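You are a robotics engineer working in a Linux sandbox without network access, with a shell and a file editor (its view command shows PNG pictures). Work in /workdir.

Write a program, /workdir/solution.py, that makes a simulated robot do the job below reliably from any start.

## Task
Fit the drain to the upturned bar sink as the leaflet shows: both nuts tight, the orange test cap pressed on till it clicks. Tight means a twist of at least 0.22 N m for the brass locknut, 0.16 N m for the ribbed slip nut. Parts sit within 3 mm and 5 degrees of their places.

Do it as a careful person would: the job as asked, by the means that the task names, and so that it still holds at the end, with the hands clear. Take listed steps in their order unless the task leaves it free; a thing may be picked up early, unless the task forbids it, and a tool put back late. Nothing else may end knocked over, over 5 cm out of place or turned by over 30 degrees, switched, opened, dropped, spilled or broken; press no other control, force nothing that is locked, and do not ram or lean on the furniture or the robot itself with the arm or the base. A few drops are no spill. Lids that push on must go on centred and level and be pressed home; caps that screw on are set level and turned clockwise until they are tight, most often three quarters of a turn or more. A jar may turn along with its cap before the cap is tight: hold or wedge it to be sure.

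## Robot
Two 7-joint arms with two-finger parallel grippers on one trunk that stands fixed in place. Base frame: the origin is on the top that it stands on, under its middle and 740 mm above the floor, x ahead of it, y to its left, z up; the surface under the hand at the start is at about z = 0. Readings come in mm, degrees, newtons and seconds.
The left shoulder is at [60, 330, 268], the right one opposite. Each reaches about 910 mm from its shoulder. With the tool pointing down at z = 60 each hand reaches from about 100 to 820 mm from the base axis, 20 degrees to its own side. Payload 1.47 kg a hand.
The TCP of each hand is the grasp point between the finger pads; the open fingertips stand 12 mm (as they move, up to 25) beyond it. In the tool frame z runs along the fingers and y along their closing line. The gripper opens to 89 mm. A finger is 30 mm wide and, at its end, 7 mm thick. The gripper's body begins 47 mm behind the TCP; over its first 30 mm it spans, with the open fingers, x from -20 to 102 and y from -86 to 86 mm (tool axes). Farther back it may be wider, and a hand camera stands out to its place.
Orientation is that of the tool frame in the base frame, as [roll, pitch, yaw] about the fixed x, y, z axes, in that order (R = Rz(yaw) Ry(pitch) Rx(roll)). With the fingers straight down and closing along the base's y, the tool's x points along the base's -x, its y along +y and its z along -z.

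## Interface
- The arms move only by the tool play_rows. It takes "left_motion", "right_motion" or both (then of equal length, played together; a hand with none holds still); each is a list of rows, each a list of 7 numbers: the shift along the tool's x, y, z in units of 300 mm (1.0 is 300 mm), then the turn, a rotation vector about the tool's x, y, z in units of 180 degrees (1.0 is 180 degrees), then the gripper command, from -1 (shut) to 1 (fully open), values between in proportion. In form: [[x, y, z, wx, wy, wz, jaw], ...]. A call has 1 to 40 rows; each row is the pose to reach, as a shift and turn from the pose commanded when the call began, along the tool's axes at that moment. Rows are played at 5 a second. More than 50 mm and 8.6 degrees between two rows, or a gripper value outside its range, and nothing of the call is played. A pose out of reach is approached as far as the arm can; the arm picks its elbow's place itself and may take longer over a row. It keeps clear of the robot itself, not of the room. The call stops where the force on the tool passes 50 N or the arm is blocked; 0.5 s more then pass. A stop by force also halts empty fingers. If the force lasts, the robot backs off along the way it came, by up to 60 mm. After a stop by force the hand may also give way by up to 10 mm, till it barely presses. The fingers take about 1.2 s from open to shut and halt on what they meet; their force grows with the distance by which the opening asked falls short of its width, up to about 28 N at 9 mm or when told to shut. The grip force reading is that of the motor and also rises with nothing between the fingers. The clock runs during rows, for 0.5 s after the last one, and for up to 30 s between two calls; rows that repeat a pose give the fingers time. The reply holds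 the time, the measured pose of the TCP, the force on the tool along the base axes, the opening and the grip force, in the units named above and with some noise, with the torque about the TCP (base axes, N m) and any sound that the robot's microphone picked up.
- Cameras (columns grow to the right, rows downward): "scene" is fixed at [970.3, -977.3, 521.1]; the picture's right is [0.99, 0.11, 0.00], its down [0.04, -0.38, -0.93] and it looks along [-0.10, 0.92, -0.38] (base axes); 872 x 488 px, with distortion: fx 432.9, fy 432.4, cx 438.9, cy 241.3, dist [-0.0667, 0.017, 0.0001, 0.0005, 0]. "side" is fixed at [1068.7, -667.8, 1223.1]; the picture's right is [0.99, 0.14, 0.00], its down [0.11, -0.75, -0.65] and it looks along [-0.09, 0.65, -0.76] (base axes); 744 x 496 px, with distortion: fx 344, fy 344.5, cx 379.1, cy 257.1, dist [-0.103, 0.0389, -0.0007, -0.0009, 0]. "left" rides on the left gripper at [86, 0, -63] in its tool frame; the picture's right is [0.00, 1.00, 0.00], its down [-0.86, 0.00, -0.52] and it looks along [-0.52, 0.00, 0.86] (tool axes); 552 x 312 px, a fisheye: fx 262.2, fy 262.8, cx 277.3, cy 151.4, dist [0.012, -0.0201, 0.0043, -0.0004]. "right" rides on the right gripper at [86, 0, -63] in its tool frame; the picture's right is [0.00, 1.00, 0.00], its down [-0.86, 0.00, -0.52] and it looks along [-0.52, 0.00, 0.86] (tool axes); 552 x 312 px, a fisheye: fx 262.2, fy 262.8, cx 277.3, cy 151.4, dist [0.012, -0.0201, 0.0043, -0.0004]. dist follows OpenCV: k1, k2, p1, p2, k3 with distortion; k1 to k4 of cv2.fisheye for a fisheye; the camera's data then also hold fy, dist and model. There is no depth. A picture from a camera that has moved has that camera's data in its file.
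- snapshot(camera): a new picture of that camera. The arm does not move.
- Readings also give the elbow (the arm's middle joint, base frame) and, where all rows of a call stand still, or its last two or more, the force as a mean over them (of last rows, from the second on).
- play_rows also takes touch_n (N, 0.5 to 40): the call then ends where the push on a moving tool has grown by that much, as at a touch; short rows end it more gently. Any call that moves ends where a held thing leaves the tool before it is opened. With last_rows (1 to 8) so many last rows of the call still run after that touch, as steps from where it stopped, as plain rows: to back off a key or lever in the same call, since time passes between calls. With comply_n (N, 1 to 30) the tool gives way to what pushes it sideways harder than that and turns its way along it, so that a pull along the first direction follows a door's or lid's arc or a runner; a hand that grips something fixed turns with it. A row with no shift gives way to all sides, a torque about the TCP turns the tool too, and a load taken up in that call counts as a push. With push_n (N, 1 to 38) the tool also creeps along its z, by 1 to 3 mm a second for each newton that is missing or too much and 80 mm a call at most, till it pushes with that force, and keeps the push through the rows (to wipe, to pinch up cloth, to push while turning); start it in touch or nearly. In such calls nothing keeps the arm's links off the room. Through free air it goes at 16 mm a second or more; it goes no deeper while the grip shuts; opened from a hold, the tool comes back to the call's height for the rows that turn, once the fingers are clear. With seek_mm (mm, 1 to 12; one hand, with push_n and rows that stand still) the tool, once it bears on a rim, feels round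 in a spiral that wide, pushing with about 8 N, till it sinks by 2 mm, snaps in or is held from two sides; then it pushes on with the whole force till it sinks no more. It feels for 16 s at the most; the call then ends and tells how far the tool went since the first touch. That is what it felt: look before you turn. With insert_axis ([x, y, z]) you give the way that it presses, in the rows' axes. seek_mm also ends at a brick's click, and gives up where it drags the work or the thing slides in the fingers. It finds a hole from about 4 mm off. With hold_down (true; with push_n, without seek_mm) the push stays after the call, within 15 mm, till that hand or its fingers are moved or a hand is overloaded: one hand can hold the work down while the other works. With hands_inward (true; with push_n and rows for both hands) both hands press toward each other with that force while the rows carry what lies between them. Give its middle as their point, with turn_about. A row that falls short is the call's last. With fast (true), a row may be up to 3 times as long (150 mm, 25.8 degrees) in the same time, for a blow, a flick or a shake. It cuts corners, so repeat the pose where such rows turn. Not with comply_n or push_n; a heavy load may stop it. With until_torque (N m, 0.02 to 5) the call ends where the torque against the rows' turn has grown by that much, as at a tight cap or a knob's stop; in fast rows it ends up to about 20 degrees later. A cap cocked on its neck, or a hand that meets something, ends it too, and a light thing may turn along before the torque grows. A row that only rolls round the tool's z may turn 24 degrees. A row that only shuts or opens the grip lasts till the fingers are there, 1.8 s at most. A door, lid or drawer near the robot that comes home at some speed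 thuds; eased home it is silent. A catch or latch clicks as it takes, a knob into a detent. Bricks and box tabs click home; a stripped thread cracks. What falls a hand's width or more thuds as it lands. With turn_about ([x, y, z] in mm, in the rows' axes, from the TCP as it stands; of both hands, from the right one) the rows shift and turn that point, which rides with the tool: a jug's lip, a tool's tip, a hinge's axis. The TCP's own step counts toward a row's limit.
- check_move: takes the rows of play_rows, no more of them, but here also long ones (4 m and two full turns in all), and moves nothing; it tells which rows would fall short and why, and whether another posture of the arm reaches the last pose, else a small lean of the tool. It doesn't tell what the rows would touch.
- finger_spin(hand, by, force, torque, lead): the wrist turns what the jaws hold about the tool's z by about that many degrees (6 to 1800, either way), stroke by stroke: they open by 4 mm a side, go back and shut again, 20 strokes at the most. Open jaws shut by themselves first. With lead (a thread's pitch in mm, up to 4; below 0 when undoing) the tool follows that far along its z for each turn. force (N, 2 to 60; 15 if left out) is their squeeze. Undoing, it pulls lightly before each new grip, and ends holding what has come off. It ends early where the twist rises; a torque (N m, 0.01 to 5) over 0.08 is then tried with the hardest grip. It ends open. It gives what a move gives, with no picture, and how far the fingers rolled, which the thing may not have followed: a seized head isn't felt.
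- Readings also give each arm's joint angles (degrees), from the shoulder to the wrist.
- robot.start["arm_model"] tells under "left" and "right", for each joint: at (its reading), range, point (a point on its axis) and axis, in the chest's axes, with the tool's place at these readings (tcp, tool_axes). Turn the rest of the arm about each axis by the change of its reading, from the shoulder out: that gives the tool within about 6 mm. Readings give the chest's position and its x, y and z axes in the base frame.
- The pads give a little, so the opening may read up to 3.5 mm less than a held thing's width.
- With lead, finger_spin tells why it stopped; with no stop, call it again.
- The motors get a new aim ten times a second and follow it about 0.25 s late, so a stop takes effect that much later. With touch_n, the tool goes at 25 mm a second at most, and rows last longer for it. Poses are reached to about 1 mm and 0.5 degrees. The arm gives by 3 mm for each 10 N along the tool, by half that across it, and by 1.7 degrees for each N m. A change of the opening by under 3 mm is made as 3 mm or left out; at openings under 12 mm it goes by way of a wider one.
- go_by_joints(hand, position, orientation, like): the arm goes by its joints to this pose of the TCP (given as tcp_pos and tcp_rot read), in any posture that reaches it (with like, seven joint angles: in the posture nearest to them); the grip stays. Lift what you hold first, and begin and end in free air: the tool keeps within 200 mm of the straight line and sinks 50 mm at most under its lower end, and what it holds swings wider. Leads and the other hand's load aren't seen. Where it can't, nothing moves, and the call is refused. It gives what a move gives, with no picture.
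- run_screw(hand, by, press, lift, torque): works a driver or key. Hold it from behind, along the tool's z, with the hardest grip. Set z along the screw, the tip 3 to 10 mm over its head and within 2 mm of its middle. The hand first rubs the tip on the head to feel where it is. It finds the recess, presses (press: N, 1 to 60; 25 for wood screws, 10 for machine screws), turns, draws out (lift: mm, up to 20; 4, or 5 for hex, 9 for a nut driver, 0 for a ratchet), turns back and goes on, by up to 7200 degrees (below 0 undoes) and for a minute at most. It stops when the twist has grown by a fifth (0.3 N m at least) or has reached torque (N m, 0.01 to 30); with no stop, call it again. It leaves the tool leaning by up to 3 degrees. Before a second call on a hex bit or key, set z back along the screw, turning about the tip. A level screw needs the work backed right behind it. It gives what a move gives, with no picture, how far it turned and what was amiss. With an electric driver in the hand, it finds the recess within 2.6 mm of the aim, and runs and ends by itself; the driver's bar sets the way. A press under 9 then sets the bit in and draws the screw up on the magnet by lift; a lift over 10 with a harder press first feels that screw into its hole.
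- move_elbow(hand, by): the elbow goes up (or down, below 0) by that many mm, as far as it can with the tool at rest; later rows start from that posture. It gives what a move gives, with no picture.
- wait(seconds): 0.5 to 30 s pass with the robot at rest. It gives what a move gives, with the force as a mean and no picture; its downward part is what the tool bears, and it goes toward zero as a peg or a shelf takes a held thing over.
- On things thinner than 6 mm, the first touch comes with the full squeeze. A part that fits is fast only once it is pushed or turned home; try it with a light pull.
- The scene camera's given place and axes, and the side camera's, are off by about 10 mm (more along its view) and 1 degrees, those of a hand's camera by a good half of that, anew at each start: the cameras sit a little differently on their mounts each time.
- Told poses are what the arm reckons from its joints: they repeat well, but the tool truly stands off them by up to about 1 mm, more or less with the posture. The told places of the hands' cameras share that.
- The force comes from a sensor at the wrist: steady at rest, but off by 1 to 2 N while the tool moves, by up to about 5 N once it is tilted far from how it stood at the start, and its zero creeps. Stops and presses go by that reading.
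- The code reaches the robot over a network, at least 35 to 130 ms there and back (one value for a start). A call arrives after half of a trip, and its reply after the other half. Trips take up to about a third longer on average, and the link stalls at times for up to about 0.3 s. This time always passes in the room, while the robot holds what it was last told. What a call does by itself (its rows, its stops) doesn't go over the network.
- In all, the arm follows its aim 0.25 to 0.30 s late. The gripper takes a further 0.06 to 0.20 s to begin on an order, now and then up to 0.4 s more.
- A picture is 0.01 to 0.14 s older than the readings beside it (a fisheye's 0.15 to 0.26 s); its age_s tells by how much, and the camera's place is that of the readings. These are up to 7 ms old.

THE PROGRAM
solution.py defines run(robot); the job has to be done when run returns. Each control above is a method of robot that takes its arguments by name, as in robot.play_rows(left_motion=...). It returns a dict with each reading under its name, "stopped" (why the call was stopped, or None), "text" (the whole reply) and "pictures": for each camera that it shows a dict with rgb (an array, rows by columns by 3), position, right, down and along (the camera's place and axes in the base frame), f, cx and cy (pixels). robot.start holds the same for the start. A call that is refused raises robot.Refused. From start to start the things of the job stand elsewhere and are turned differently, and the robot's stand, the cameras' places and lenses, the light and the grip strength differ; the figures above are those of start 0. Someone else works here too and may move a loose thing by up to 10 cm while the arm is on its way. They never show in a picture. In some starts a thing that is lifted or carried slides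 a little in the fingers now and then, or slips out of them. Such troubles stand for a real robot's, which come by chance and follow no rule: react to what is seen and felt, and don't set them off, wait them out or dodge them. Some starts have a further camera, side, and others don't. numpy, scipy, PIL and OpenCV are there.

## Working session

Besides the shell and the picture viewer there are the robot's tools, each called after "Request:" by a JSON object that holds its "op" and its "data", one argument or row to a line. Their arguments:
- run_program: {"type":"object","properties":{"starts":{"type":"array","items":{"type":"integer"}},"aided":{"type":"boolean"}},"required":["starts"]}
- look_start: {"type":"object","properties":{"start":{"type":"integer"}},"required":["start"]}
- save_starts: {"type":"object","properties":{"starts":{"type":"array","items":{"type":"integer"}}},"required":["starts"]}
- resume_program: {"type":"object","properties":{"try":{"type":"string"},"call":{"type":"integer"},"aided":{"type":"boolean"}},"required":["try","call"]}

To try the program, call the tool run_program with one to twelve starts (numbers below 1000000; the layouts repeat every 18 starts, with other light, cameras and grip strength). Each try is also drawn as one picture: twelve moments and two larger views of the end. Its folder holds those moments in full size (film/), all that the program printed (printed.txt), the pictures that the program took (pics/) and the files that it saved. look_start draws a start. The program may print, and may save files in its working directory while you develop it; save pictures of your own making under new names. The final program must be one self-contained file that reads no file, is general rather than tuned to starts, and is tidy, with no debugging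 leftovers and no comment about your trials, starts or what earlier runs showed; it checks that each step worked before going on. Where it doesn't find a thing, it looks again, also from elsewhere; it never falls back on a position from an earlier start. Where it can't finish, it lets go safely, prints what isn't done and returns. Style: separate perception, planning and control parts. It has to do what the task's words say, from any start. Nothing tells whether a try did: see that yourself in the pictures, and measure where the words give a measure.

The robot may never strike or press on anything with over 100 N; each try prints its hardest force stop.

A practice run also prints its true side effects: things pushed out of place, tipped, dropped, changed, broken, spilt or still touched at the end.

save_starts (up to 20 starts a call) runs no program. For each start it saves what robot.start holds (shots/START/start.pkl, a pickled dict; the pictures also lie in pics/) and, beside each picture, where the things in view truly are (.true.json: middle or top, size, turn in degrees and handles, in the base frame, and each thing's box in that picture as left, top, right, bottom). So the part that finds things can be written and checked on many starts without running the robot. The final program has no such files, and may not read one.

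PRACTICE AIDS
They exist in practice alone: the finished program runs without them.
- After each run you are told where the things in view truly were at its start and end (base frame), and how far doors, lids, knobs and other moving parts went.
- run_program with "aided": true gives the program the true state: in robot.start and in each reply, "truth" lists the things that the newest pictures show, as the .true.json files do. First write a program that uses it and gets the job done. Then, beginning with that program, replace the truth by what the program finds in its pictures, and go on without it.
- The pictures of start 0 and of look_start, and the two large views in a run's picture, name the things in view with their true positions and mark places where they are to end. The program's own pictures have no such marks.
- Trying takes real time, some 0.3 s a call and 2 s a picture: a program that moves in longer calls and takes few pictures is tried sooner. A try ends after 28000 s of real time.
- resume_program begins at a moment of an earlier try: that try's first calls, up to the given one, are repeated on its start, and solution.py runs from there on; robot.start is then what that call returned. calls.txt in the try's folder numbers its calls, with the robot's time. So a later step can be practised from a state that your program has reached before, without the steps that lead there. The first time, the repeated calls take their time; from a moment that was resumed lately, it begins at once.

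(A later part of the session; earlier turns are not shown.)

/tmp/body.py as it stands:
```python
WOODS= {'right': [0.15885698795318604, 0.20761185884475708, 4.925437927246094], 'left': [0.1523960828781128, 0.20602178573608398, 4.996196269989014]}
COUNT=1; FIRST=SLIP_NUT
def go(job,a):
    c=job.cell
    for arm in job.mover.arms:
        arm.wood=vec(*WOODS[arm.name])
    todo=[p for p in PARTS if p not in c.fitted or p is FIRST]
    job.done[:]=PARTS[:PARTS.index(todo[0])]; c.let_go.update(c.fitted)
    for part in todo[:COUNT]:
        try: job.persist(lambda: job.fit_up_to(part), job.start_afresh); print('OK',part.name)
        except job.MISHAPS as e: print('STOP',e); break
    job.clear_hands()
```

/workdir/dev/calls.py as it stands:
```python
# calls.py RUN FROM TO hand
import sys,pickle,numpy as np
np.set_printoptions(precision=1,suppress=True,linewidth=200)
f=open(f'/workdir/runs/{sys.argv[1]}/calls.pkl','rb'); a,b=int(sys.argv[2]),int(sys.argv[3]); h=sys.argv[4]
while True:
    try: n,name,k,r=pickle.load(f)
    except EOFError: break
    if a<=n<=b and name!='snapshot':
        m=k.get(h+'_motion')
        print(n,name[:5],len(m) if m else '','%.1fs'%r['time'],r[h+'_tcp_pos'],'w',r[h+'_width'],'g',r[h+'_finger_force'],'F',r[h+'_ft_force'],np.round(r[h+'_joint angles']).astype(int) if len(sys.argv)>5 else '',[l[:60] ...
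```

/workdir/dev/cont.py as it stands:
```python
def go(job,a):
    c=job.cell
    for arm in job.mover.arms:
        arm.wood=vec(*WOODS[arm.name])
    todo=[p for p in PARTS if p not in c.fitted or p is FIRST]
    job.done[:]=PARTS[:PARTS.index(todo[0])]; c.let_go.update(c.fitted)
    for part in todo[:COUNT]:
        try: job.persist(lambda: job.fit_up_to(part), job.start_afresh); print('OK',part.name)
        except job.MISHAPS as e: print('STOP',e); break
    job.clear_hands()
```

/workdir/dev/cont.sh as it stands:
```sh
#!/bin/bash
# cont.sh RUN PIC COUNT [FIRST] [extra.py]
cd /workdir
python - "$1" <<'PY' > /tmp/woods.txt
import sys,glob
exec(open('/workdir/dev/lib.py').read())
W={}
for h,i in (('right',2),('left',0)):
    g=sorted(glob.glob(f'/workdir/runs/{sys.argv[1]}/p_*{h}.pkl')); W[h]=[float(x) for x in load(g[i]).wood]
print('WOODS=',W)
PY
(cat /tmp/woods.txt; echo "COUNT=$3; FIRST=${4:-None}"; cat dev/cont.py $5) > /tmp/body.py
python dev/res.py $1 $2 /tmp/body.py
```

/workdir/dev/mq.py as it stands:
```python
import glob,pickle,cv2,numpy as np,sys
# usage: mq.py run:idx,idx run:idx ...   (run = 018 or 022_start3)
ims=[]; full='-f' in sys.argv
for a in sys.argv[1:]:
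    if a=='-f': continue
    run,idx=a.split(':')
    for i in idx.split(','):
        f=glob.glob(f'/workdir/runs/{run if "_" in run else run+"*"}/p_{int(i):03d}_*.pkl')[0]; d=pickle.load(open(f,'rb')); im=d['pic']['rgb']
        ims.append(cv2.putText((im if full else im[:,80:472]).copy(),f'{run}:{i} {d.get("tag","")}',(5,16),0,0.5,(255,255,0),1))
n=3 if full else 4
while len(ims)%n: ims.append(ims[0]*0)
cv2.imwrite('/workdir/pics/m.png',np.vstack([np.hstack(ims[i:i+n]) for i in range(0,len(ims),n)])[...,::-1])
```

```bash
cd /workdir && cat src/k_job.py && cat dev/fake.py
```

```text
class Job:
    """The steps in the leaflet's order; a step that does not work out is tried again from what is then seen."""
    MOST_SETBACKS = 14
    MISHAPS = (Setback, ValueError, LookupError)  # the last two arise where a picture gives nothing to work with

    def __init__(self, robot):
        self.cell = Cell()
        self.mover = Mover(robot, self.cell)
        self.scout = Scout(self.mover)
        self.fitter = Fitter(self.mover, self.scout)
        self.done = []
        self.stack_in_doubt = False
        self.snaps_before_cap = 0

    def run(self):
        try:
            self.persist(self.scout.survey)
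            self.persist(self.mover.unhook, self.scout.survey)
            self.persist(self.scout.calibrate_left, self.scout.survey)
            for part in PARTS:
                self.persist(lambda: self.fit_up_to(part), self.start_afresh)
        except self.MISHAPS as setback:
            print(f"Stopped: {setback}. Not done: {', '.join(part.name for part in PARTS if part not in self.done)}.")
        self.clear_hands()

    def persist(self, step, start_afresh=None):
        """Try a step until it works out, afresh after every third setback."""
        stale = False
        for attempt in itertools.count():
            try:
                for arm in self.mover.arms if attempt else ():
                    self.mover.withdraw(arm)
                if stale and start_afresh:
                    start_afresh()
                stale = False
                return step()
            except self.MISHAPS as setback:
                if attempt == self.MOST_SETBACKS:
                    raise
                stale = stale or attempt % 3 == 2
                print(f"Setback: {setback}.")

    @property
    def due(self):
        return PARTS[len(self.done)]

    def start_afresh(self):
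        """Empty the hands, put the arms away and forget where the part that is due and the sink were seen."""
        self.clear_hands()
        self.cell.loose.pop(self.due, None)
        self.scout.sink_lost = True

    def fit_up_to(self, part):
        """Fit the part. After a setback, see first that the one before it is still in its place, or fit that again."""
        self.fitter.check_grip()
        if self.scout.sink_lost:
            self.scout.find_sink_again()
        if self.stack_in_doubt and self.done:
            self.locate(self.due)
            if not self.cell.is_on_stack(self.due) and not self.scout.is_still_seated(self.done[-1]):
                self.done.pop()
        self.stack_in_doubt = True
        while part not in self.done:
            self.fit(self.due)
            print(f"Fitted: {self.due.name}.")
            self.done.append(self.due)
        self.stack_in_doubt = False

    def locate(self, part):
        if not (self.fitter.grasp or part in self.cell.loose or part in self.cell.fitted):
            self.scout.search(part, self.fitter.last_seen.get(part))

    def pick_up(self, part):
        """Take the part, if possible in such a way that it can go on the spigot; draw it out first where it is hemmed in."""
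        with suppress(NoWay):
            return self.fitter.take(part)
        self.scout.examine(part)
        for for_spigot in (True, False):
            with suppress(NoWay):
                return self.fitter.take(part, for_spigot)
        self.fitter.drag_out(part)
        return self.fitter.take(part, for_spigot=False)

    def fetch(self, part):
        fitter = self.fitter
        if fitter.grasp is None:
            self.pick_up(part)
        if not fitter.can_place() and part is not TAILPIECE and fitter.grasp.held.tilt < 130:
            fitter.hand_over()
        if not fitter.can_place():
            fitter.lay_ready()
            fitter.take(part)

    def fit(self, part):
        cell, fitter = self.cell, self.fitter
        if fitter.grasp and fitter.grasp.part != part:
            fitter.put_back()
        self.locate(part)
        if part not in cell.fitted:
            self.fetch(part)
            self.snaps_before_cap = fitter.snaps()
            fitter.place()
        if part in RINGS and cell.lies_on_top(part):
            fitter.shove(part)
        if part in RINGS and not cell.rests_well(part) and not cell.lies_on_top(part):
            fitter.tamp(part)
        if not cell.rests_well(part):
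            if part not in RINGS:
                cell.loose[part] = cell.fitted.pop(part)
            raise Setback(f"the {part.name} is hung up")
        if part in THREADS and not fitter.screw_down(part):
            raise Setback(f"the {part.name} is not tight on its seat")
        if part is CAP and not fitter.press_cap(self.snaps_before_cap):
            raise Setback("the cap did not snap on")

    def clear_hands(self):
        try:
            if self.fitter.grasp:
                self.fitter.put_back()
            for arm in self.mover.arms:
                self.mover.withdraw(arm)
                if self.cell.unhooked:
                    self.mover.park(arm)
        except self.MISHAPS as setback:
            print(f"The hands could not be put away: {setback}.")


def run(robot):
    Job(robot).run()
# kinematic stand-in: runs the job's planning with true poses, no pictures
exec(open('/workdir/dev/lib.py').read()); exec(open('/workdir/dev/aid2.py').read())
import traceback
class FakeRobot:
    class Refused(Exception): pass
    def __init__(s,st):
        s.start=st; s.K={h:Kinematics(st,h) for h in('left','right')}; s.q={h:vec(*st[h+'_joint angles']) for h in s.K}; s.w={h:88.8 for h in s.K}; s.n=0; s.width=0; s.twist=0
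    def reply(s,stopped=None):
        s.n+=1; r={'stopped':stopped,'text':'heard: snap'}
        for h,k in s.K.items():
            p=k.pose(s.q[h]); r.update({h+'_tcp_pos':p.centre,h+'_tcp_rot':Rotation.from_matrix(p.axes).as_euler('xyz',degrees=True),h+'_joint angles':s.q[h],h+'_width':s.w[h],h+'_ft_force':[0,0,0],h+'_wrist_torque':[0,0,0]})
        return r
    def wait(s,**k): return s.reply()
    def go_by_joints(s,hand,like,**k): s.q[hand]=vec(*like); return s.reply()
    def play_rows(s,**k):
        h='left' if 'left_motion' in k else 'right'; K=s.K[h]; p0=K.pose(s.q[h]); last=np.zeros(6)
        for row in k[h+'_motion']:
            row=vec(*row); g=p0.nudged(np.concatenate([row[:3]*300,row[3:6]*180]),p0.axes); q=s.q[h][None]
            for _ in range(6): q,e=K.step_to(q,g)
            if e[0]>1: print('   UNREACHED'); return s.reply('reach')
            s.q[h]=q[0]; s.w[h]=max((row[6]+1)*44.4,s.width if row[6]<-0.99 else 0)
        return s.reply()
LYING={}
def sim(s,verbose=False,lying=None):
    st=start(s); T=truth(s); tc=true_cell(T,s); rob=FakeRobot(st); job=Job(rob); cell=job.cell; t0=time.time(); G=globals()
    if tc.loose[TAILPIECE].tilt>60 and lying is not None: tc.loose[TAILPIECE]=Pose(tc.loose[TAILPIECE].centre,turn(UP,lying)@turn((92,0,0)))
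    Mover.look=lambda m,a:type('V',(),{'tool':a.tool,'wood':0})
    def survey(sc):
        for target,yaw in sc.OVERVIEWS[:2]: sc.view_of(vec(*target),640,yaw,31,15,arm=sc.mover.right)
        cell.sink,cell.leaflet=tc.sink,tc.leaflet; sc.calibrate(sc.mover.right); cell.bench=tc.bench; cell.loose=dict(tc.loose)
    Scout.survey=survey; G['calibrate']=lambda v,sk:(np.zeros(6),sk); G['agreement']=lambda *a:1; rob.width=3
    Scout.spot_parts=lambda *a:None; Scout.check_stack=lambda *a:None; Scout.inspect=lambda sc,v,p,h:cell.fitted.__setitem__(p,Pose(at_height(cell.sink.centre,h))); Fitter.check_held=Fitter.check_grip=lambda *a:None
    def lc(sc,a,p,v): v.append(0); rob.width=p.width
    Scout.look_closer=lc; G['rail_bearing']=lambda v,p:T['rubber gasket']['yaw']; G['fit']=lambda sh,p,*a:p
    Wrench.tighten=lambda *a:True; Wrench.twist_released=lambda w:w.let_go() or 1
    def tt(w,end): O["tt"](w,end); return w.turned>200
    Wrench.turn_to=tt
    def sd(f,p): rob.width=p.width; return O['sd'](f,p)
    Fitter.screw_down=sd; Job.MOST_SETBACKS=0; out=[]
    def stt(m,o,arms,**k):
        t=time.time(); who=traceback.extract_stack()[-2].name
        try: p=O['st'](m,o,arms,**k)
        except Setback: print('  FAIL in',who,len(o),len(list(m.planner.plans(o,arms,k.get('leaflet',True)))),'%.0fs'%(time.time()-t),[a.posture.round() for a in m.arms]); G['LAST']=(m,o,arms,k); raise
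        out.append('%s:%s%.0f/%.0f%s'%(who[:2],p.arm.name[0].upper(),p.cost,p.option.cost,'(%.0fs)'%(time.time()-t) if time.time()-t>5 else ''))
        if verbose: print(who,p.arm.name,'%.0f/%.0f'%(p.cost,p.option.cost),p.posture.round().astype(int),'lean %.0f yaw %.0f'%(180-p.option.poses[-1].tilt,bearing(p.option.poses[0].axes[:,0])),p.option.scope,'%.1fs'%(time.time()-t),rob.n)
        return p
    Mover.start=stt; G['print']=lambda *a,**k:None if str(a[0]).startswith('Fitted') else builtins.print(*a,**k)
    job.run(); print(s,len(job.done),'calls',rob.n,'%.0fs'%(time.time()-t0),' '.join(out[6:])); return job
import builtins
O={'tt':Wrench.turn_to,'sd':Fitter.screw_down,'st':Mover.start}
if __name__=='__main__':
    for a in sys.argv[1:]:
        if a!='-v': sim(int(a.split(':')[0]),'-v' in sys.argv,float(a.split(':')[1]) if ':' in a else None); sys.stdout.flush()
```

```bash
cd /workdir && sed -i 's/    Wrench.tighten=lambda \*a:True;/    Wrench.pull=lambda *a:False; Wrench.tighten=lambda *a:True;/' dev/fake.py && python dev/fake.py 17 1 2>&1 | tail -5; dev/cont.sh 066_start148 33 1 LOCKNUT; ls runs | tail -3
```

```text
17 7 calls 275 26s vi:L4/0 vi:L2/0 vi:L1/0 vi:L2/0 go:R4/0 pl:R3/0 go:L4/0 pl:L2/0 go:L7/5 pl:L2/0 st:R3/0 go:L19/1 pl:L3/0 go:R15/11 pl:R3/0 go:L8/0 pl:L2/0 st:R5/0 go:L30/11 pl:L3/0 pr:L1/0
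1 7 calls 293 27s pi:R27/3 vi:L13/12 vi:L17/15 vi:L7/6 vi:L14/10 go:R18/0 pl:R3/0 go:R2/0 pl:R3/0 go:R15/12 pl:R2/0 st:R3/0 go:L14/11 pl:L12/0 go:L3/0 pl:L4/0 go:L12/11 pl:L3/0 st:R9/0 go:L12/11 pl:L2/0 pr:R3/0
call 243
069_start166
069_start167
070_start166
```

Request:
{"op": "resume_program", "data": {
  "try": "066_start148",
  "call": 243,
  "aided": true
}}

```text
start 148: the program ran to its end; ended at 1414 s after 697 calls; force stops 0; side effects: drain locknut on the floor; drain locknut was dropped, not set down; picture: runs/071_start148/film.png
truly, at the start (base frame, mm): upturned bar sink middle [420.0, 36.0, 70.0], turned 51.0 degrees; rubber gasket middle [280.0, -229.0, 23.0], turned 45.0 degrees; friction ring middle [174.0, -221.0, 22.0], turned 45.0 degrees; tailpiece washer middle [680.0, 70.0, 6.0], turned -172.0 degrees; flanged tailpiece middle [476.0, 290.0, 17.0], turned -126.0 degrees; brass locknut middle [168.0, -115.0, 27.0], turned 45.0 degrees; ribbed slip nut middle [718.0, 267.0, 15.0], turned -118.0 degrees; test cap middle [588.0, 177.0, 19.0], turned 101.0 degrees; leaflet middle [281.0, 324.0, 133.0], turned 46.0 degrees; ring board middle [199.0, -196.0, 11.0], turned 45.0 degrees; pipe board middle [618.0, 230.0, 15.0], turned 47.0 degrees
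truly, at the end (base frame, mm): upturned bar sink middle [417.0, 33.0, 70.0], turned 50.0 degrees; rubber gasket middle [417.0, 34.0, 102.0], turned 60.0 degrees; friction ring middle [416.0, 33.0, 105.0], turned -169.0 degrees; tailpiece washer middle [680.0, 70.0, 6.0], turned -172.0 degrees; flanged tailpiece middle [476.0, 290.0, 17.0], turned -126.0 degrees; brass locknut middle [608.0, -610.0, -734.0], turned -103.0 degrees; ribbed slip nut middle [718.0, 267.0, 15.0], turned -118.0 degrees; test cap middle [588.0, 177.0, 19.0], turned 101.0 degrees; leaflet middle [281.0, 324.0, 133.0], turned 46.0 degrees; pipe board middle [618.0, 230.0, 15.0], turned 47.0 degrees
#25 Setback: the fingers did not close on the locknut.
#69 Setback: the locknut did not take the thread.
#136 Setback: the friction ring was not found.
#191 Setback: the friction ring was not found.
#235 Setback: the friction ring was not found.
#277 Setback: the friction ring was not found.
#332 Setback: the friction ring was not found.
#371 Setback: the friction ring was not found.
#411 Setback: the friction ring was not found.
#467 Setback: the friction ring was not found.
#510 Setback: the friction ring was not found.
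#553 Setback: the friction ring was not found.
#609 Setback: the friction ring was not found.
#652 Setback: the friction ring was not found.
#694 STOP the friction ring was not found
```

View /workdir/runs/071_start148/film.png

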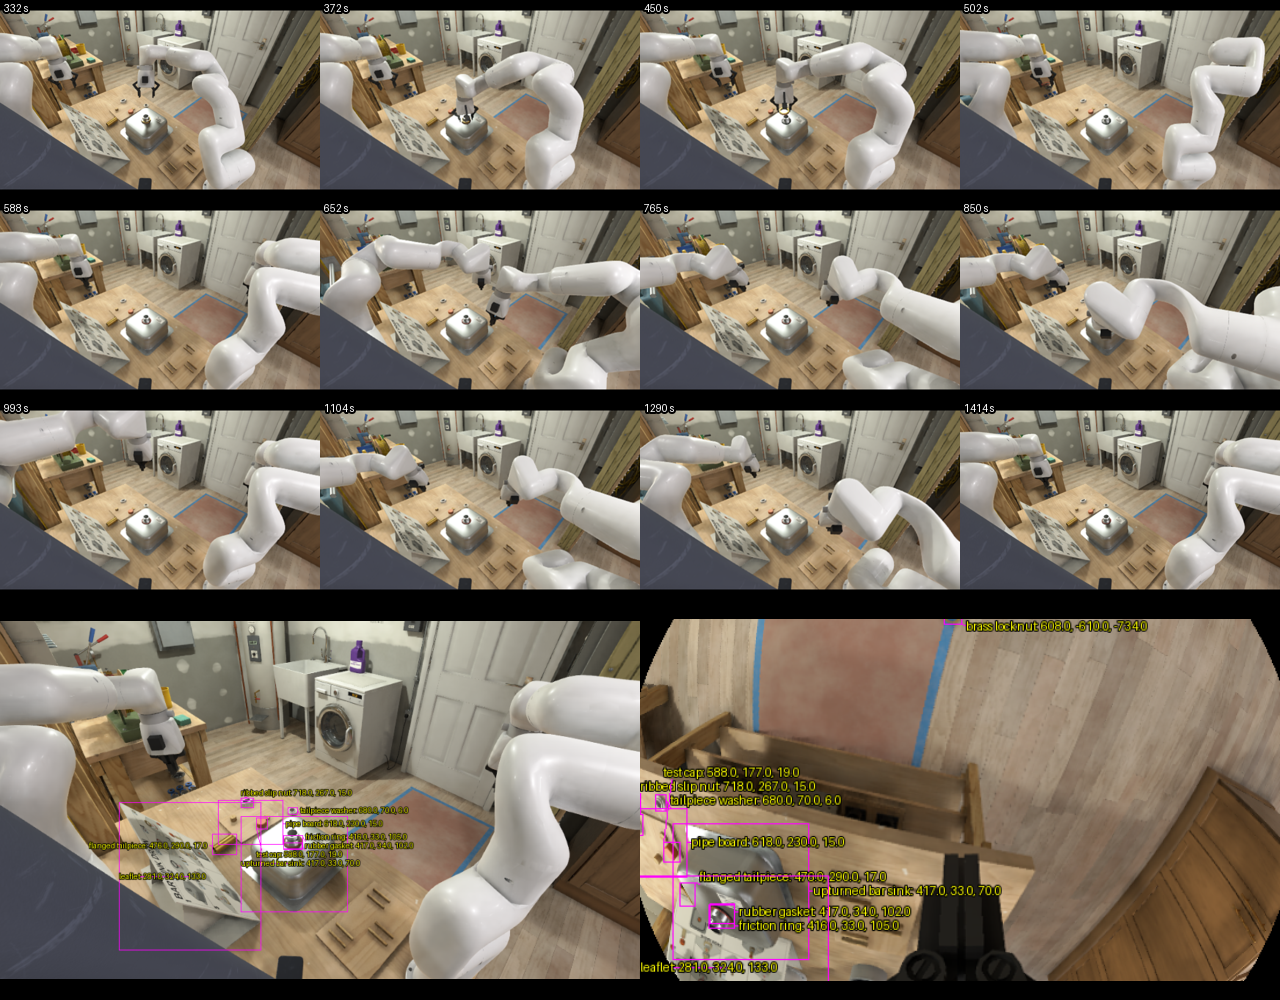

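```bash
cd /workdir && head -c 7000 runs/071_start148/log.txt; cat src/i_scout.py
```

```text
#5 p0 341s start right c3/0 q[  27    7   19  100   -3   73 -148] [419.9  36.  130. ] t180.0 y-105 
#8 p1 343s sight_stack [419.   35.9 140. ] t0.0 y51 s=0.67| err [-1.  -0.1  0. ] t0 y51.0 
#13 p1 352s feel False right [419.1  36.4 129.3] F[ 0.3  0.  -0.2] w68.4 short 0.8 
#14 p1 354s grip right [419.1  36.1 130.4] F[0.1 0.  0.4] w57.1 idle -0.00 
#16 p1 367s advance 270 turned 270 z111.5 tw 0.03 F[ 0.  -2.5  3.5] 
#20 p1 374s grip right [419.   36.  132.3] F[ 0.4  0.  -0.3] w57.1 idle -0.00 
#21 p1 377s    text play_rows ['stopped in row 10 (right hand): the held thing left the tool; the commanded pose is now the measured one']
#21 p1 377s feel True right [419.4  35.6 147. ] F[ 0.9 -0.6  0.1] w40.4 short 29.3 
#23 p1 379s pull False z120.5 
#25 p1 382s >> Setback: the fingers did not close on the locknut.
#29 p1 387s start right c0/0 q[  27    7   19  100   -2   73 -148] [419.   35.9 129.9] t180.0 y-105 
#31 p2 388s sight_stack [417.3  35.  140. ] t0.0 y51 s=0.60| err [-0.7  0.   0. ] t0 y50.0 
#36 p2 397s feel False right [417.4  34.6 130.1] F[ 0.2  0.  -0.2] w68.0 short 0.4 
#37 p2 399s grip right [417.3  34.5 129.9] F[ 0.2  0.  -0.1] w57.1 idle 0.01 
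#39 p2 409s advance 270 turned 270 z111.5 tw 0.05 F[ 1.5 -2.9  1.2] 
#43 p2 417s grip right [417.6  34.6 133. ] F[ 0.4  0.3 -0.3] w57.1 idle 0.00 
#44 p2 424s feel False right [417.2  34.7 176.8] F[ 0.4  0.3 -1.1] w57.1 short 0.6 
#44 p2 424s pull True z155.3 
#46 p2 426s park True left 
#52 p2 456s start right c14/0 q[   7   14    2  116   95   83 -108] [549.8 -21.5 330.3] t89.9 y-0 [24s]
#54 p3 457s sight_held locknut from [-0.2  0.3 21.5] ax-0.1 to [ 0.2 -0.6 19.5] t0.1 y-22 s=1.60 ax-0.1 | err [-1.1  1.3 -3. ] t90 
#58 p3 464s start left c8/2 q[ 73 -10 -77 131  84  76 -16] [533.6  81.1 337.1] t94.5 y13 
#64 p3 474s feel False left [546.7  12.2 332.1] F[ 0.9 -0.2  0.1] w71.5 short 0.2 
#69 p4 480s sight_held locknut from [ 0.  -0.  14.7] ax11.9 to [-0.6  0.5 14.6] t170.0 y112 s=0.66 ax9.9 | err [-0.6  0.5  2.8] t90 
#69 p4 480s hand_over None [26s]
#69 p4 480s >> Setback: the locknut did not take the thread.
#70 p4 483s    text go_by_joints ['heard: thud, thud']
#71 p4 485s    text go_by_joints ['heard: thud']
#72 p4 487s park True left 
#76 p4 492s start right c10/4 q[ 58  45 -10  52  -2 102 -25] [439.2 116.7 225.7] t160.0 y75 
#79 p5 495s sight_stack [417.5  35.2 140. ] t0.0 y51 s=0.52| err [0.5 2.2 0. ] t0 y50.0 
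#79 p5 495s sight_on_stack friction ring [417.5  35.6 101.9] t1.2 y-15 s=0.61| err [-116.5 -377.4 -192.1] t168 y100.0 
#81 p5 498s start right c2/0 q[40 37 -8 65 16 96 32] [502.1  35.2 225.7] t160.0 y0 
#83 p6 499s sight_stack [418.7  32.7 140. ] t0.0 y51 s=0.53| err [ 1.7 -0.3  0. ] t0 y50.0 
#83 p6 499s sight_on_stack friction ring [418.8  33.   99.3] t0.4 y51 s=0.59| err [-115.2 -380.  -194.7] t168 y100.0 
#83 p6 499s is_still_seated False 
#84 p6 502s park True right 
#88 p6 510s start left c38/0 q[ 73  13 -33 103   2  77 152] [418.5  32.1 125.9] t167.9 y112 
#90 p6 515s feel True left [418.1  32.2 126.6] F[ 0.5 -0.6  0.9] w58.8 short 4.8 
#96 p6 525s start left c3/0 q[ 46   6 -40 107   2  44   5] [648.4 266.6 304.3] t156.0 y0 
#99 p7 528s find_board ([507.1 103.6   0. ] t0.0 y46, 0.58) 
#99 p7 528s note_loose  cap[588 179  14]3 iece[475 284  22]100  nut[716 265  21]12 sher[679  70  10]3 knut[417  35 112]0 
#99 p7 528s sight_on_sink () 
#99 p7 528s note_loose  cap[588 179  14]3 iece[475 284  22]100  nut[716 265  21]12 sher[679  70  10]3 knut[417  35 112]0 
#102 p7 534s start right c6/0 q[ 25 -80  24 157  11  81  34] [ 203.9 -179.9  304.4] t156.0 y0 
#105 p8 538s find_board ([428.  205.4   0. ] t0.0 y17, 0.48) 
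#105 p8 538s note_loose  cap[588 179  14]3 iece[475 284  22]100  nut[716 265  21]12 sher[679  70  10]3 knut[417  35 112]0 
#105 p8 538s sight_on_sink () 
#105 p8 538s note_loose  cap[588 179  14]3 iece[475 284  22]100  nut[716 265  21]12 sher[679  70  10]3 knut[417  35 112]0 
#106 p8 541s start left c1/0 q[ 43   3 -55 111  10  44 -18] [626.8 429.2 304.3] t156.0 y0 
#108 p9 542s find_board ([619.3 229.9  -0. ] t0.0 y47, 0.77) 
#108 p9 542s note_loose  cap[588 179  14]3 iece[475 284  22]100  nut[716 265  21]12 sher[679  70  10]3 knut[417  35 112]0 
#108 p9 542s sight_on_sink () 
#108 p9 542s note_loose  cap[588 179  14]3 iece[475 284  22]100  nut[716 265  21]12 sher[679  70  10]3 knut[417  35 112]0 
#109 p9 544s start left c8/6 q[ 42  24 -40  96  18  31  -3] [747.8 245.8 297. ] t144.0 y0 
#111 p10 545s find_board ([663.9  49.7  -0. ] t0.0 y72, 0.41) 
#111 p10 545s note_loose  cap[588 179  14]3 iece[475 284  22]100  nut[716 265  21]12 sher[679  70  10]3 knut[417  35 112]0 
#111 p10 545s sight_on_sink () 
#111 p10 545s note_loose  cap[588 179  14]3 iece[475 284  22]100  nut[716 265  21]12 sher[679  70  10]3 knut[417  35 112]0 
#112 p10 548s start left c1/0 q[ 58  18 -38  93   2  50  23] [648.8  82.8 304.3] t156.0 y0 
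#114 p11 549s find_board ([619.1 231.2  -0. ] t0.0 y46, 0.75) 
#114 p11 549s note_loose  cap[588 179  14]3 iece[475 284  22]100  nut[716 265  21]12 sher[679  70  10]3 knut[417  35 112]0 
#114 p11 549s sight_on_sink () 
#114 p11 549s note_loose  cap[588 179  14]3 iece[475 284  22]100  nut[716 265  21]12 sher[679  70  10]3 knut[417  35 112]0 
#116 p11 554s start left c4/0 q[ 38 -32 -26 139 -25  49  26] [478.6 280.3 304.3] t156.0 y0 
#118 p12 556s find_board ([616.6 227.7  -0. ] t0.0 y45, 0.62) 
#118 p12 556s note_loose  cap[588 179  14]3 iece[475 284  22]100  nut[716 265  21]12 sher[679  70  10]3 knut[417  35 112]0 
#118 p12 556s sight_on_sink () 
#118 p12 556s note_loose  cap[588 179  14]3 iece[475 284  22]100  nut[716 265  21]12 sher[679  70  10]3 knut[417  35 112]0 
#119 p12 558s start right c2/0 q[ 16 -48  11 150  -2  55  26] [ 366.6 -200.8  304.4] t156.0 y0 
#121 p13 560s find_board ([489.5 114.5   0. ] t0.0 y47, 0.71) 
#121 p13 560s note_loose  cap[588 179  14]3 iece[475 284  22]100  nut[716 265  21]12 sher[679  70  10]3 knut[417  35 112]0 
#121 p13 560s sight_on_sink () 
#121 p13 560s note_loose  cap[588 179  14]3 iece[475 284  22]100  nut[716 265  21]12 sher[679  70  10]3 knut[417  35 112]0 
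#122 p13 563s start right c2/0 q[ 36 -43  37 139   2  68  66] [182.3 -17.3 304.4] t156.0 y0 
#124 p14 564s find_board ([362.5 258.9   0. ] t0.0 y144, 0.29) 
#124 p14 564s note_loose  cap[588 179  14]3 iece[475 284  22]100  nut[716 265  21]12 sher[679  70  10]3 knut[417  35 112]0 
#124 p14 564s sight_on_sink () 
#124 p14 564s note_loose  cap[588 179  14]3 iece[475 284  22]100  nut[716 265  21]12 sher[679  70  10]3 knut[417  35 112]0 
#125 p14 567s start left c3/0 q[ 42   9   5  99 -22  56  57] [507.7 -59.  304.3] t156.0 y0 
#127 p15 568s find_board ([618.1 227.    0. ] t0.0 y49, 0.68) 
#127 p15 568s note_loose  cap[588 179  14]3 iece[475 284  22]100  nut[716 265  21]12 sher[679  70  10]3 knut[417  35 112]0 
#127 p15 568s sight_on_sink () 
#127 p15 568s note_loose  cap[588 179  14]3 iece[475 284  22]100  nut[716 265  21]12 sher[679  70  10]3 knut[417  35 112]0 
#132 p15 577s park True right 


class Scout:
    """Takes the hand cameras to where they see things, and keeps the cell up to date."""
    OVERVIEWS = (((400, 0, 0), 90), ((480, -20, 0), 0), ((480, -150, 0), 45), ((480, 100, 0), 30))
    SPIGOT_VIEWS = ((300, 0, 24), (190, -70, 0), (190, 20, 0), (190, 110, 12))
    SEARCH_SPOTS = ((0, 330), (0, -300), (-130, 430), (130, 430), (130, 200), (-130, 220), (130, -200), (-130, -200), (130, 0), (-130, 0))
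    SEEN, HELD, ON_STACK = 1.0, 1.0, 1.15  # least scores of a part that is loose, in the hand, on the spigot
    SPIGOT_SEEN, STACK_SEEN, BOARD_SEEN, SINK_SEEN, LEAFLET_SEEN = 0.38, 0.3, 0.5, 0.3, 0.25

    def __init__(self, mover):
        self.mover, self.cell = mover, mover.cell
        self.sink_lost = False

    def view_of(self, target, distance, yaw, lean, freedom=180, opening=0.0, arm=None):
        """A picture of the target from the given hand, or else from any that is empty."""
        arms = [arm] if arm else [arm for arm in self.mover.arms if arm.is_empty]
        arm = self.mover.start(view_options(target, distance, yaw, lean, freedom), arms).arm
        arm.grip(opening)
        return self.mover.look(arm)

    def survey(self):
        """Find sink, leaflet, bench and parts with the right hand, which is free from the start."""
        cell, right, views = self.cell, self.mover.right, []
        cell.sink = cell.leaflet = cell.bench = None
        for target, yaw in self.OVERVIEWS:
            views.append(self.view_of(vec(*target), 640, yaw, 31, freedom=15, arm=right))
            if len(views) > 1:
                (sink, sink_score), (leaflet, leaflet_score) = find_sink(views, vec(450, 0, 0)), find_leaflet(views)
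                if sink_score > self.SINK_SEEN and leaflet_score > self.LEAFLET_SEEN:
                    break
        else:
            raise Setback("the sink and the leaflet were not both found")
        cell.sink, cell.leaflet = sink, leaflet
        close = self.calibrate(right, views)
        cell.leaflet = fit(LEAFLET, find_leaflet(views)[0], views + close, LEVEL_SLACK)
        cell.bench = find_bench(views + close, cell.leaflet)
        self.spot_board(views + close[:1])
        self.spot_parts(views[-1])
        self.spot_parts(close[0])

    def calibrate(self, arm, earlier=()):
        """Find how the camera sits on its hand from views of the bare spigot; returns those views."""
        side, views = -np.sign(arm.kin.shoulder[1]), []
        for distance, yaw, lean in self.SPIGOT_VIEWS:
            views.append(self.view_of(self.cell.sink.centre, distance, side * yaw, lean, freedom=60, arm=arm))
        mount, sink = calibrate([*earlier, *views], self.cell.sink)
        if agreement(SPIGOT, sink, views) < self.SPIGOT_SEEN:
            raise Setback("the spigot was not found")
        arm.mount, arm.wood, self.cell.sink = mount, views[0].wood, sink
        return views

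    def calibrate_left(self):
        self.spot_parts(self.calibrate(self.mover.left)[0])

    def find_sink_again(self):
        cell = self.cell
        views = [self.view_of(at_height(cell.sink.centre, 0), 560, yaw, 24) for yaw in (0, 90)]
        sink, score = find_sink(views, cell.sink.centre)
        if score < self.SINK_SEEN:
            raise Setback("the sink was not found")
        turned = wrap(bearing(sink.axes[:, 0]) - bearing(cell.sink.axes[:, 0]), 90)
        cell.move_sink(Pose(sink.centre, turn(UP, turned) @ cell.sink.axes))
        self.sink_lost = False

    def spot_board(self, views):
        """Find the board with the pegs, on the sink's left; the one on its right holds the rings."""
        cell = self.cell
        pose, score = find_board(views, cell.sink.centre + cell.bench.axes @ vec(0, 330, 0))
        on_the_left = (pose.centre - cell.sink.centre) @ cell.bench.axes[:, 1] > 0
        if score > self.BOARD_SEEN and on_the_left and cell.rim(0).distance(pose.centre) > 50:
            cell.board = pose

    def spot_parts(self, view):
        """Note the parts that the view shows among those whose place is not known."""
        wanted = [part for part in PARTS if part not in self.cell.loose and part not in self.cell.fitted]
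        self.note_loose([(sighting, part) for part in wanted for sighting in sight_loose(part, view, self.cell)])

    def note_loose(self, found):
        """Take over the clear ones among pairs of sighting and part; each spot holds one part."""
        for sighting, part in sorted(found, key=lambda pair: -pair[0].score):
            free = all(gap_xy(sighting.pose.centre, pose.centre) > 30 for pose in self.cell.loose.values())
            if sighting.score > self.SEEN and free and part not in self.cell.loose:
                self.cell.loose[part] = sighting.pose

    def search(self, part, last_seen):
        """Look for a part where it was last seen, and then all over the sink and the bench."""
        cell = self.cell
        if last_seen is not None and gap_xy(last_seen, cell.sink.centre) < 80:
            self.note_fitted(self.sight_fitted(self.side_view(part.rest), part, part.rest), part, part.rest)
        spots = [at_height(cell.sink.centre, 0) + cell.bench.axes @ vec(x, y, 0) for x, y in self.SEARCH_SPOTS]
        if last_seen is not None:
            spots = [at_height(last_seen, 0)] + sorted(spots, key=lambda spot: gap_xy(spot, last_seen))
        for spot in spots:
            if part not in cell.loose and part not in cell.fitted:
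                with suppress(NoWay):
                    self.search_view(part, self.view_of(spot, 400, 0, 24))
        if part not in cell.loose and part not in cell.fitted:
            raise Setback(f"the {part.name} was not found")

    def search_view(self, part, view):
        self.spot_board([view])
        self.spot_parts(view)
        if part not in self.cell.loose:
            found = sight_loose(part, view, self.cell, any_way=True) + sight_on_sink(part, view, self.cell)
            self.note_loose([(sighting, part) for sighting in found])

    def examine(self, part):
        """Correct the pose of a loose part from close views of two of its sides."""
        views = []
        for yaw in (0, 90):
            options = view_options(self.cell.loose[part].centre, 210, yaw, 12, 180)
            self.look_closer(self.mover.start(options, self.mover.arms).arm, part, views)

    def look_closer(self, arm, part, views):
        """Add a view of a loose part, and correct its pose. Views from before it was moved are dropped."""
        cell, view = self.cell, self.mover.look(arm)
        before = cell.loose.pop(part)
        sighting = sight_again(part, view, before, cell)
        if sighting.score < self.SEEN:
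            self.spot_parts(view)
            raise Setback(f"the {part.name} is no longer where it was")
        views[:] = [*views, view] if gap_xy(sighting.pose.centre, before.centre) < 5 else [view]
        cell.loose[part] = pose = refine(part, sighting.pose, views, cell)
        if any(block.distance(pose.centre) < 60 for block in cell.board_blocks()):
            cell.board = fit(BOARD, cell.board, views, (1, 1, 0.01, 0.01, 0.01, 0.3), [(part.shape, pose)])

    def check_stack(self, view, others=()):
        """Correct the sink's place from a view of the stack."""
        sighting = sight_stack(view, self.cell, others)
        self.sink_lost = sighting.score < self.STACK_SEEN
        if self.sink_lost:
            raise Setback("the sink is no longer where it was")
        self.cell.move_sink(sighting.pose)

    def inspect(self, view, part, height):
        """Note how the part sits on the spigot. What does not look right is looked at again from the side."""
        first = self.sight_fitted(view, part, height)
        if not self.note_fitted(first, part, height):
            second = self.sight_fitted(self.side_view(height), part, height)
            self.note_fitted(second if second.score > first.score - 0.1 else first, part, height)
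        if part not in self.cell.fitted:
            raise Setback(f"the {part.name} is not seen on the spigot")

    def is_still_seated(self, part):
        views = (self.side_view(part.seat, yaw) for yaw in (90, 0))
        return any(self.note_fitted(self.sight_fitted(view, part, part.seat), part, part.seat) for view in views)

    def side_view(self, height, yaw=0):
        for arm in self.mover.arms:
            self.mover.withdraw(arm)
        return self.view_of(at_height(self.cell.sink.centre, height), 240, yaw, -20, opening=75.0)

    def sight_fitted(self, view, part, height):
        """Look for the part on the spigot, where it is expected at that height."""
        self.cell.centre_on_stack(part, height)
        with suppress(Setback):  # a missing part spoils the view of the stack as much as a moved sink does
            self.check_stack(view)
        return sight_on_stack(part, view, self.cell, self.cell.fitted[part])

    def note_fitted(self, sighting, part, height):
        """Take over a sighting on the spigot; whether it shows the part resting well at that height."""
        cell = self.cell
        cell.fitted[part] = sighting.pose
        if sighting.score < self.ON_STACK:
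            del cell.fitted[part]
        elif cell.rests_well(part) and -4.5 < sighting.pose.centre[2] - height < 2.8:
            cell.centre_on_stack(part, height)
            return True
        return False
```

```bash
cd /workdir && python dev/mq.py 071_start148:3,4,5,6; python dev/calls.py 071_start148 58 73 left | cut -c1-220; cat src/h_mover.py
```

```text
58 go_by  464.4s [520.4, 149.4, 342.6] w 71.5 g 0.1 F [0.9, -0.4, -0.1]  
59 play_ 1 465.2s [520.3, 149.4, 342.3] w 71.5 g 0.0 F [0.7, -0.4, -0.1]  
60 play_ 3 466.4s [534.0, 81.0, 337.4] w 72.0 g 0.0 F [0.8, -0.4, 0.1]  
61 play_ 1 467.2s [533.5, 81.9, 336.8] w 72.0 g 0.0 F [0.8, -0.1, 0.0]  
62 play_ 1 468.1s [533.5, 81.0, 336.5] w 71.5 g 0.0 F [1.3, -0.3, -0.1]  
63 play_ 1 468.9s [533.4, 80.5, 337.4] w 71.5 g 0.2 F [0.8, -0.4, 0.1]  
64 play_ 24 474.4s [546.7, 12.2, 332.1] w 71.5 g 0.0 F [0.9, -0.2, 0.1]  
65 play_ 1 476.3s [546.8, 12.5, 332.1] w 59.5 g 27.2 F [1.0, 0.1, 0.0]  
66 play_  477.5s [546.7, 12.4, 331.8] w 59.5 g 27.3 F [1.0, -0.1, 0.1]  
67 play_  479.3s [546.8, 12.4, 331.9] w 59.5 g 27.2 F [1.0, -0.2, 0.0]  
68 wait  480.4s [546.8, 12.5, 331.9] w 59.5 g 26.8 F [1.1, -0.1, 0.1]  
70 go_by  483.2s [534.8, 92.6, 295.1] w 59.5 g 27.2 F [0.6, -0.4, 0.3]  ['heard: thud, thud']
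71 go_by  484.7s [536.1, 232.5, 273.8] w 59.5 g 26.9 F [0.8, -0.3, 0.3]  ['heard: thud']
72 go_by  486.9s [532.7, 412.9, 300.0] w 59.5 g 27.5 F [0.6, -0.3, 0.5]  
73 go_by  488.8s [532.8, 413.1, 300.0] w 59.5 g 27.2 F [0.6, -0.4, 0.4]  


class Mover:
    """Carries out plans: whole-arm journeys, and short straight moves that are checked beforehand."""

    def __init__(self, robot, cell):
        readings = dict(robot.start)
        self.cell, self.arms = cell, [Arm(robot, readings, name, self.prepare) for name in ("right", "left")]
        self.right, self.left = self.arms
        self.planner = Planner(cell, self.arms)

    def look(self, arm):
        other = self.planner.other(arm)
        return arm.look(other.kin.blocks(other.posture, 0.0))

    def start(self, options, arms, leaflet=True, surcharge=None, staying=None):
        """Bring one of the arms to the first pose of the best option that works out; returns that plan.

        The other arm makes room, unless it is `staying` or still hooked over the rod.
        """
        staying = staying if self.cell.unhooked else self.left
        plans = self.planner.plans(options, arms, leaflet, keep_off=staying.kin.blocks(staying.posture) if staying else ())
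        for plan in itertools.islice(surcharged(plans, surcharge) if surcharge else plans, 8):
            if (staying or self.make_room(plan)) and self.travel(plan.arm, plan.posture):
                self.mind_the_rod(plan.arm, plan.option.poses)
                if self.is_clear(plan.arm, plan.option.poses, leaflet):
                    return plan
        raise NoWay("no safe way there was found")

    def start_right_handed(self, options):
        """The same for long work, which is left to the arm by the rod only where the other cannot do it."""
        with suppress(NoWay):
            return self.start(options, [self.right])
        return self.start(options, [self.left])

    def mind_the_rod(self, arm, poses):
        """The arm picks its elbow's place itself and may have let it creep towards the rod: swing it back."""
        if arm is self.left and self.cell.unhooked:
            with suppress(NoWay):
                for posture in self.planner.elbow_swing(arm, poses):
                    arm.go_by_joints(posture, arm.aim)

    def prepare(self, arm, poses):
        """Before any straight move: it is not made if it would take the arm to the rod."""
        self.mind_the_rod(arm, poses)
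        if self.cell.unhooked:
            gaps = arm.kin.clearance(arm.kin.trail(arm.posture[None], [arm.tool, *poses])[0][:, 0], [self.cell.rail()], fingers=False)
            if gaps.min() < min(5.0, gaps[0] - 1.0):
                raise NoWay(f"the {arm.name} arm would come too near the rod")

    def is_clear(self, arm, poses, leaflet=True):
        blocks, posture = self.planner.blocks_for(arm, leaflet), arm.posture[None]
        now = arm.kin.clearance(posture, blocks, fingers=False)[0]
        return self.planner.gaps_along(arm, posture, [arm.tool, *poses], blocks)[0] > min(6.0, now - 2.0)

    def move_clear(self, arm, goals):
        """Move straight to the first of the goals that the arm has room for, if there is one."""
        for goal in goals:
            if self.is_clear(arm, [goal]):
                return arm.move(goal)

    def travel(self, arm, posture):
        """Go by joints along a planned route; it is planned anew where the arm strays from it."""
        with suppress(NoWay):
            for _ in range(3):
                if all(self.follow_leg(arm, waypoint) for waypoint in self.planner.route(arm, posture)):
                    return True
        return False

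    def follow_leg(self, arm, waypoint):
        """Go in steps short enough to leave the arm no choice of way; whether it kept to them."""
        start = arm.posture
        narrow = arm.kin.gaps(joint_line(start, waypoint), self.cell.room_blocks())[:, :-1].min() < 50
        count = int(np.abs(waypoint - start).max() / (25 if narrow else 42)) + 1
        for posture in np.linspace(start, waypoint, count + 1)[1:]:
            arm.go_by_joints(posture)
            if np.abs(arm.posture - posture).max() > 12:
                return False
        return True

    def make_room(self, plan):
        """Send the other arm away if it is near where this plan leads; whether it is then out of the way."""
        arm, other = plan.arm, self.planner.other(plan.arm)

        def gap():
            return self.planner.gaps_along(arm, plan.posture[None], plan.option.poses, other.kin.blocks(other.posture))[0]

        near = min(np.linalg.norm(pose.centre - other.tool.centre) for pose in plan.option.poses) < 250
        way = arm.kin.clearance(joint_line(arm.posture, plan.posture), other.kin.blocks(other.posture)).min()
        if near or way < 35 or gap() < 35:
            self.park(other, arm.kin.blocks(plan.posture))
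        return gap() > self.planner.SAFE_GAP

    def park(self, arm, keep_off=()):
        """Put an arm away to its own side."""
        side = np.sign(arm.kin.shoulder[1])
        options = [Option(0.2 * abs(angle - 30), [Pose(at_height(arm.kin.shoulder + reach * heading(side * angle), 300), pointing_down(side * angle))])
                   for angle, reach in itertools.product((30, 10, 50, -10, -25), (480, 560))]
        return any(self.travel(arm, plan.posture) for plan in itertools.islice(self.planner.plans(options, [arm], keep_off=keep_off), 3))

    def withdraw(self, arm):
        """Take the hand out from among the things into free air."""
        blocks = self.cell.air_blocks()
        for _ in range(8):
            if arm.kin.clearance(arm.posture[None], blocks)[0] <= 12:
                self.move_clear(arm, [arm.aim.raised(30), arm.aim.drawn_back(30)])

    def unhook(self):
        """Bring the left elbow round the rod. Its shoulder would sweep the leaflet, so the right hand holds that aside."""
        cell, left = self.cell, self.left
        if is_hooked(cell, left.kin, left.posture):
            route, home = unhooking(left.posture), cell.leaflet
            shift = leaflet_shift(cell, left.kin, route)
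            if shift.any():
                self.pinch_leaflet(shift)
                self.slide_leaflet(shift)
            try:
                for posture in widen(left.kin, route, self.planner.blocks_for(left) + cell.air_blocks())[2::2]:
                    left.go_by_joints(posture)
            finally:
                if shift.any():
                    self.slide_leaflet(home.centre - cell.leaflet.centre)
                    self.right.grip(PINCH_OPENING)
                    self.right.move(self.right.aim.drawn_back(90))
        cell.unhooked = True
        cell.rail_passed = left.kin.clearance(left.posture[None], [cell.rail(300.0)])[0] > 20

    def pinch_leaflet(self, shift):
        right = self.right
        poses = self.start(pinch_options(self.cell.leaflet, shift), [right], leaflet=False).option.poses
        right.grip(PINCH_OPENING)
        if not right.feel(poses[1], step=5.0, force=5.0):
            right.grip(0.0)
        if not 1.0 < right.opening < 8.0:
            right.grip(PINCH_OPENING)
            right.move(poses[0])
            raise Setback("the fingers did not get hold of the leaflet's edge")

    def slide_leaflet(self, shift):
        self.right.shift(shift, step=8.0)
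        self.cell.leaflet = Pose(self.cell.leaflet.centre + shift, self.cell.leaflet.axes)
```

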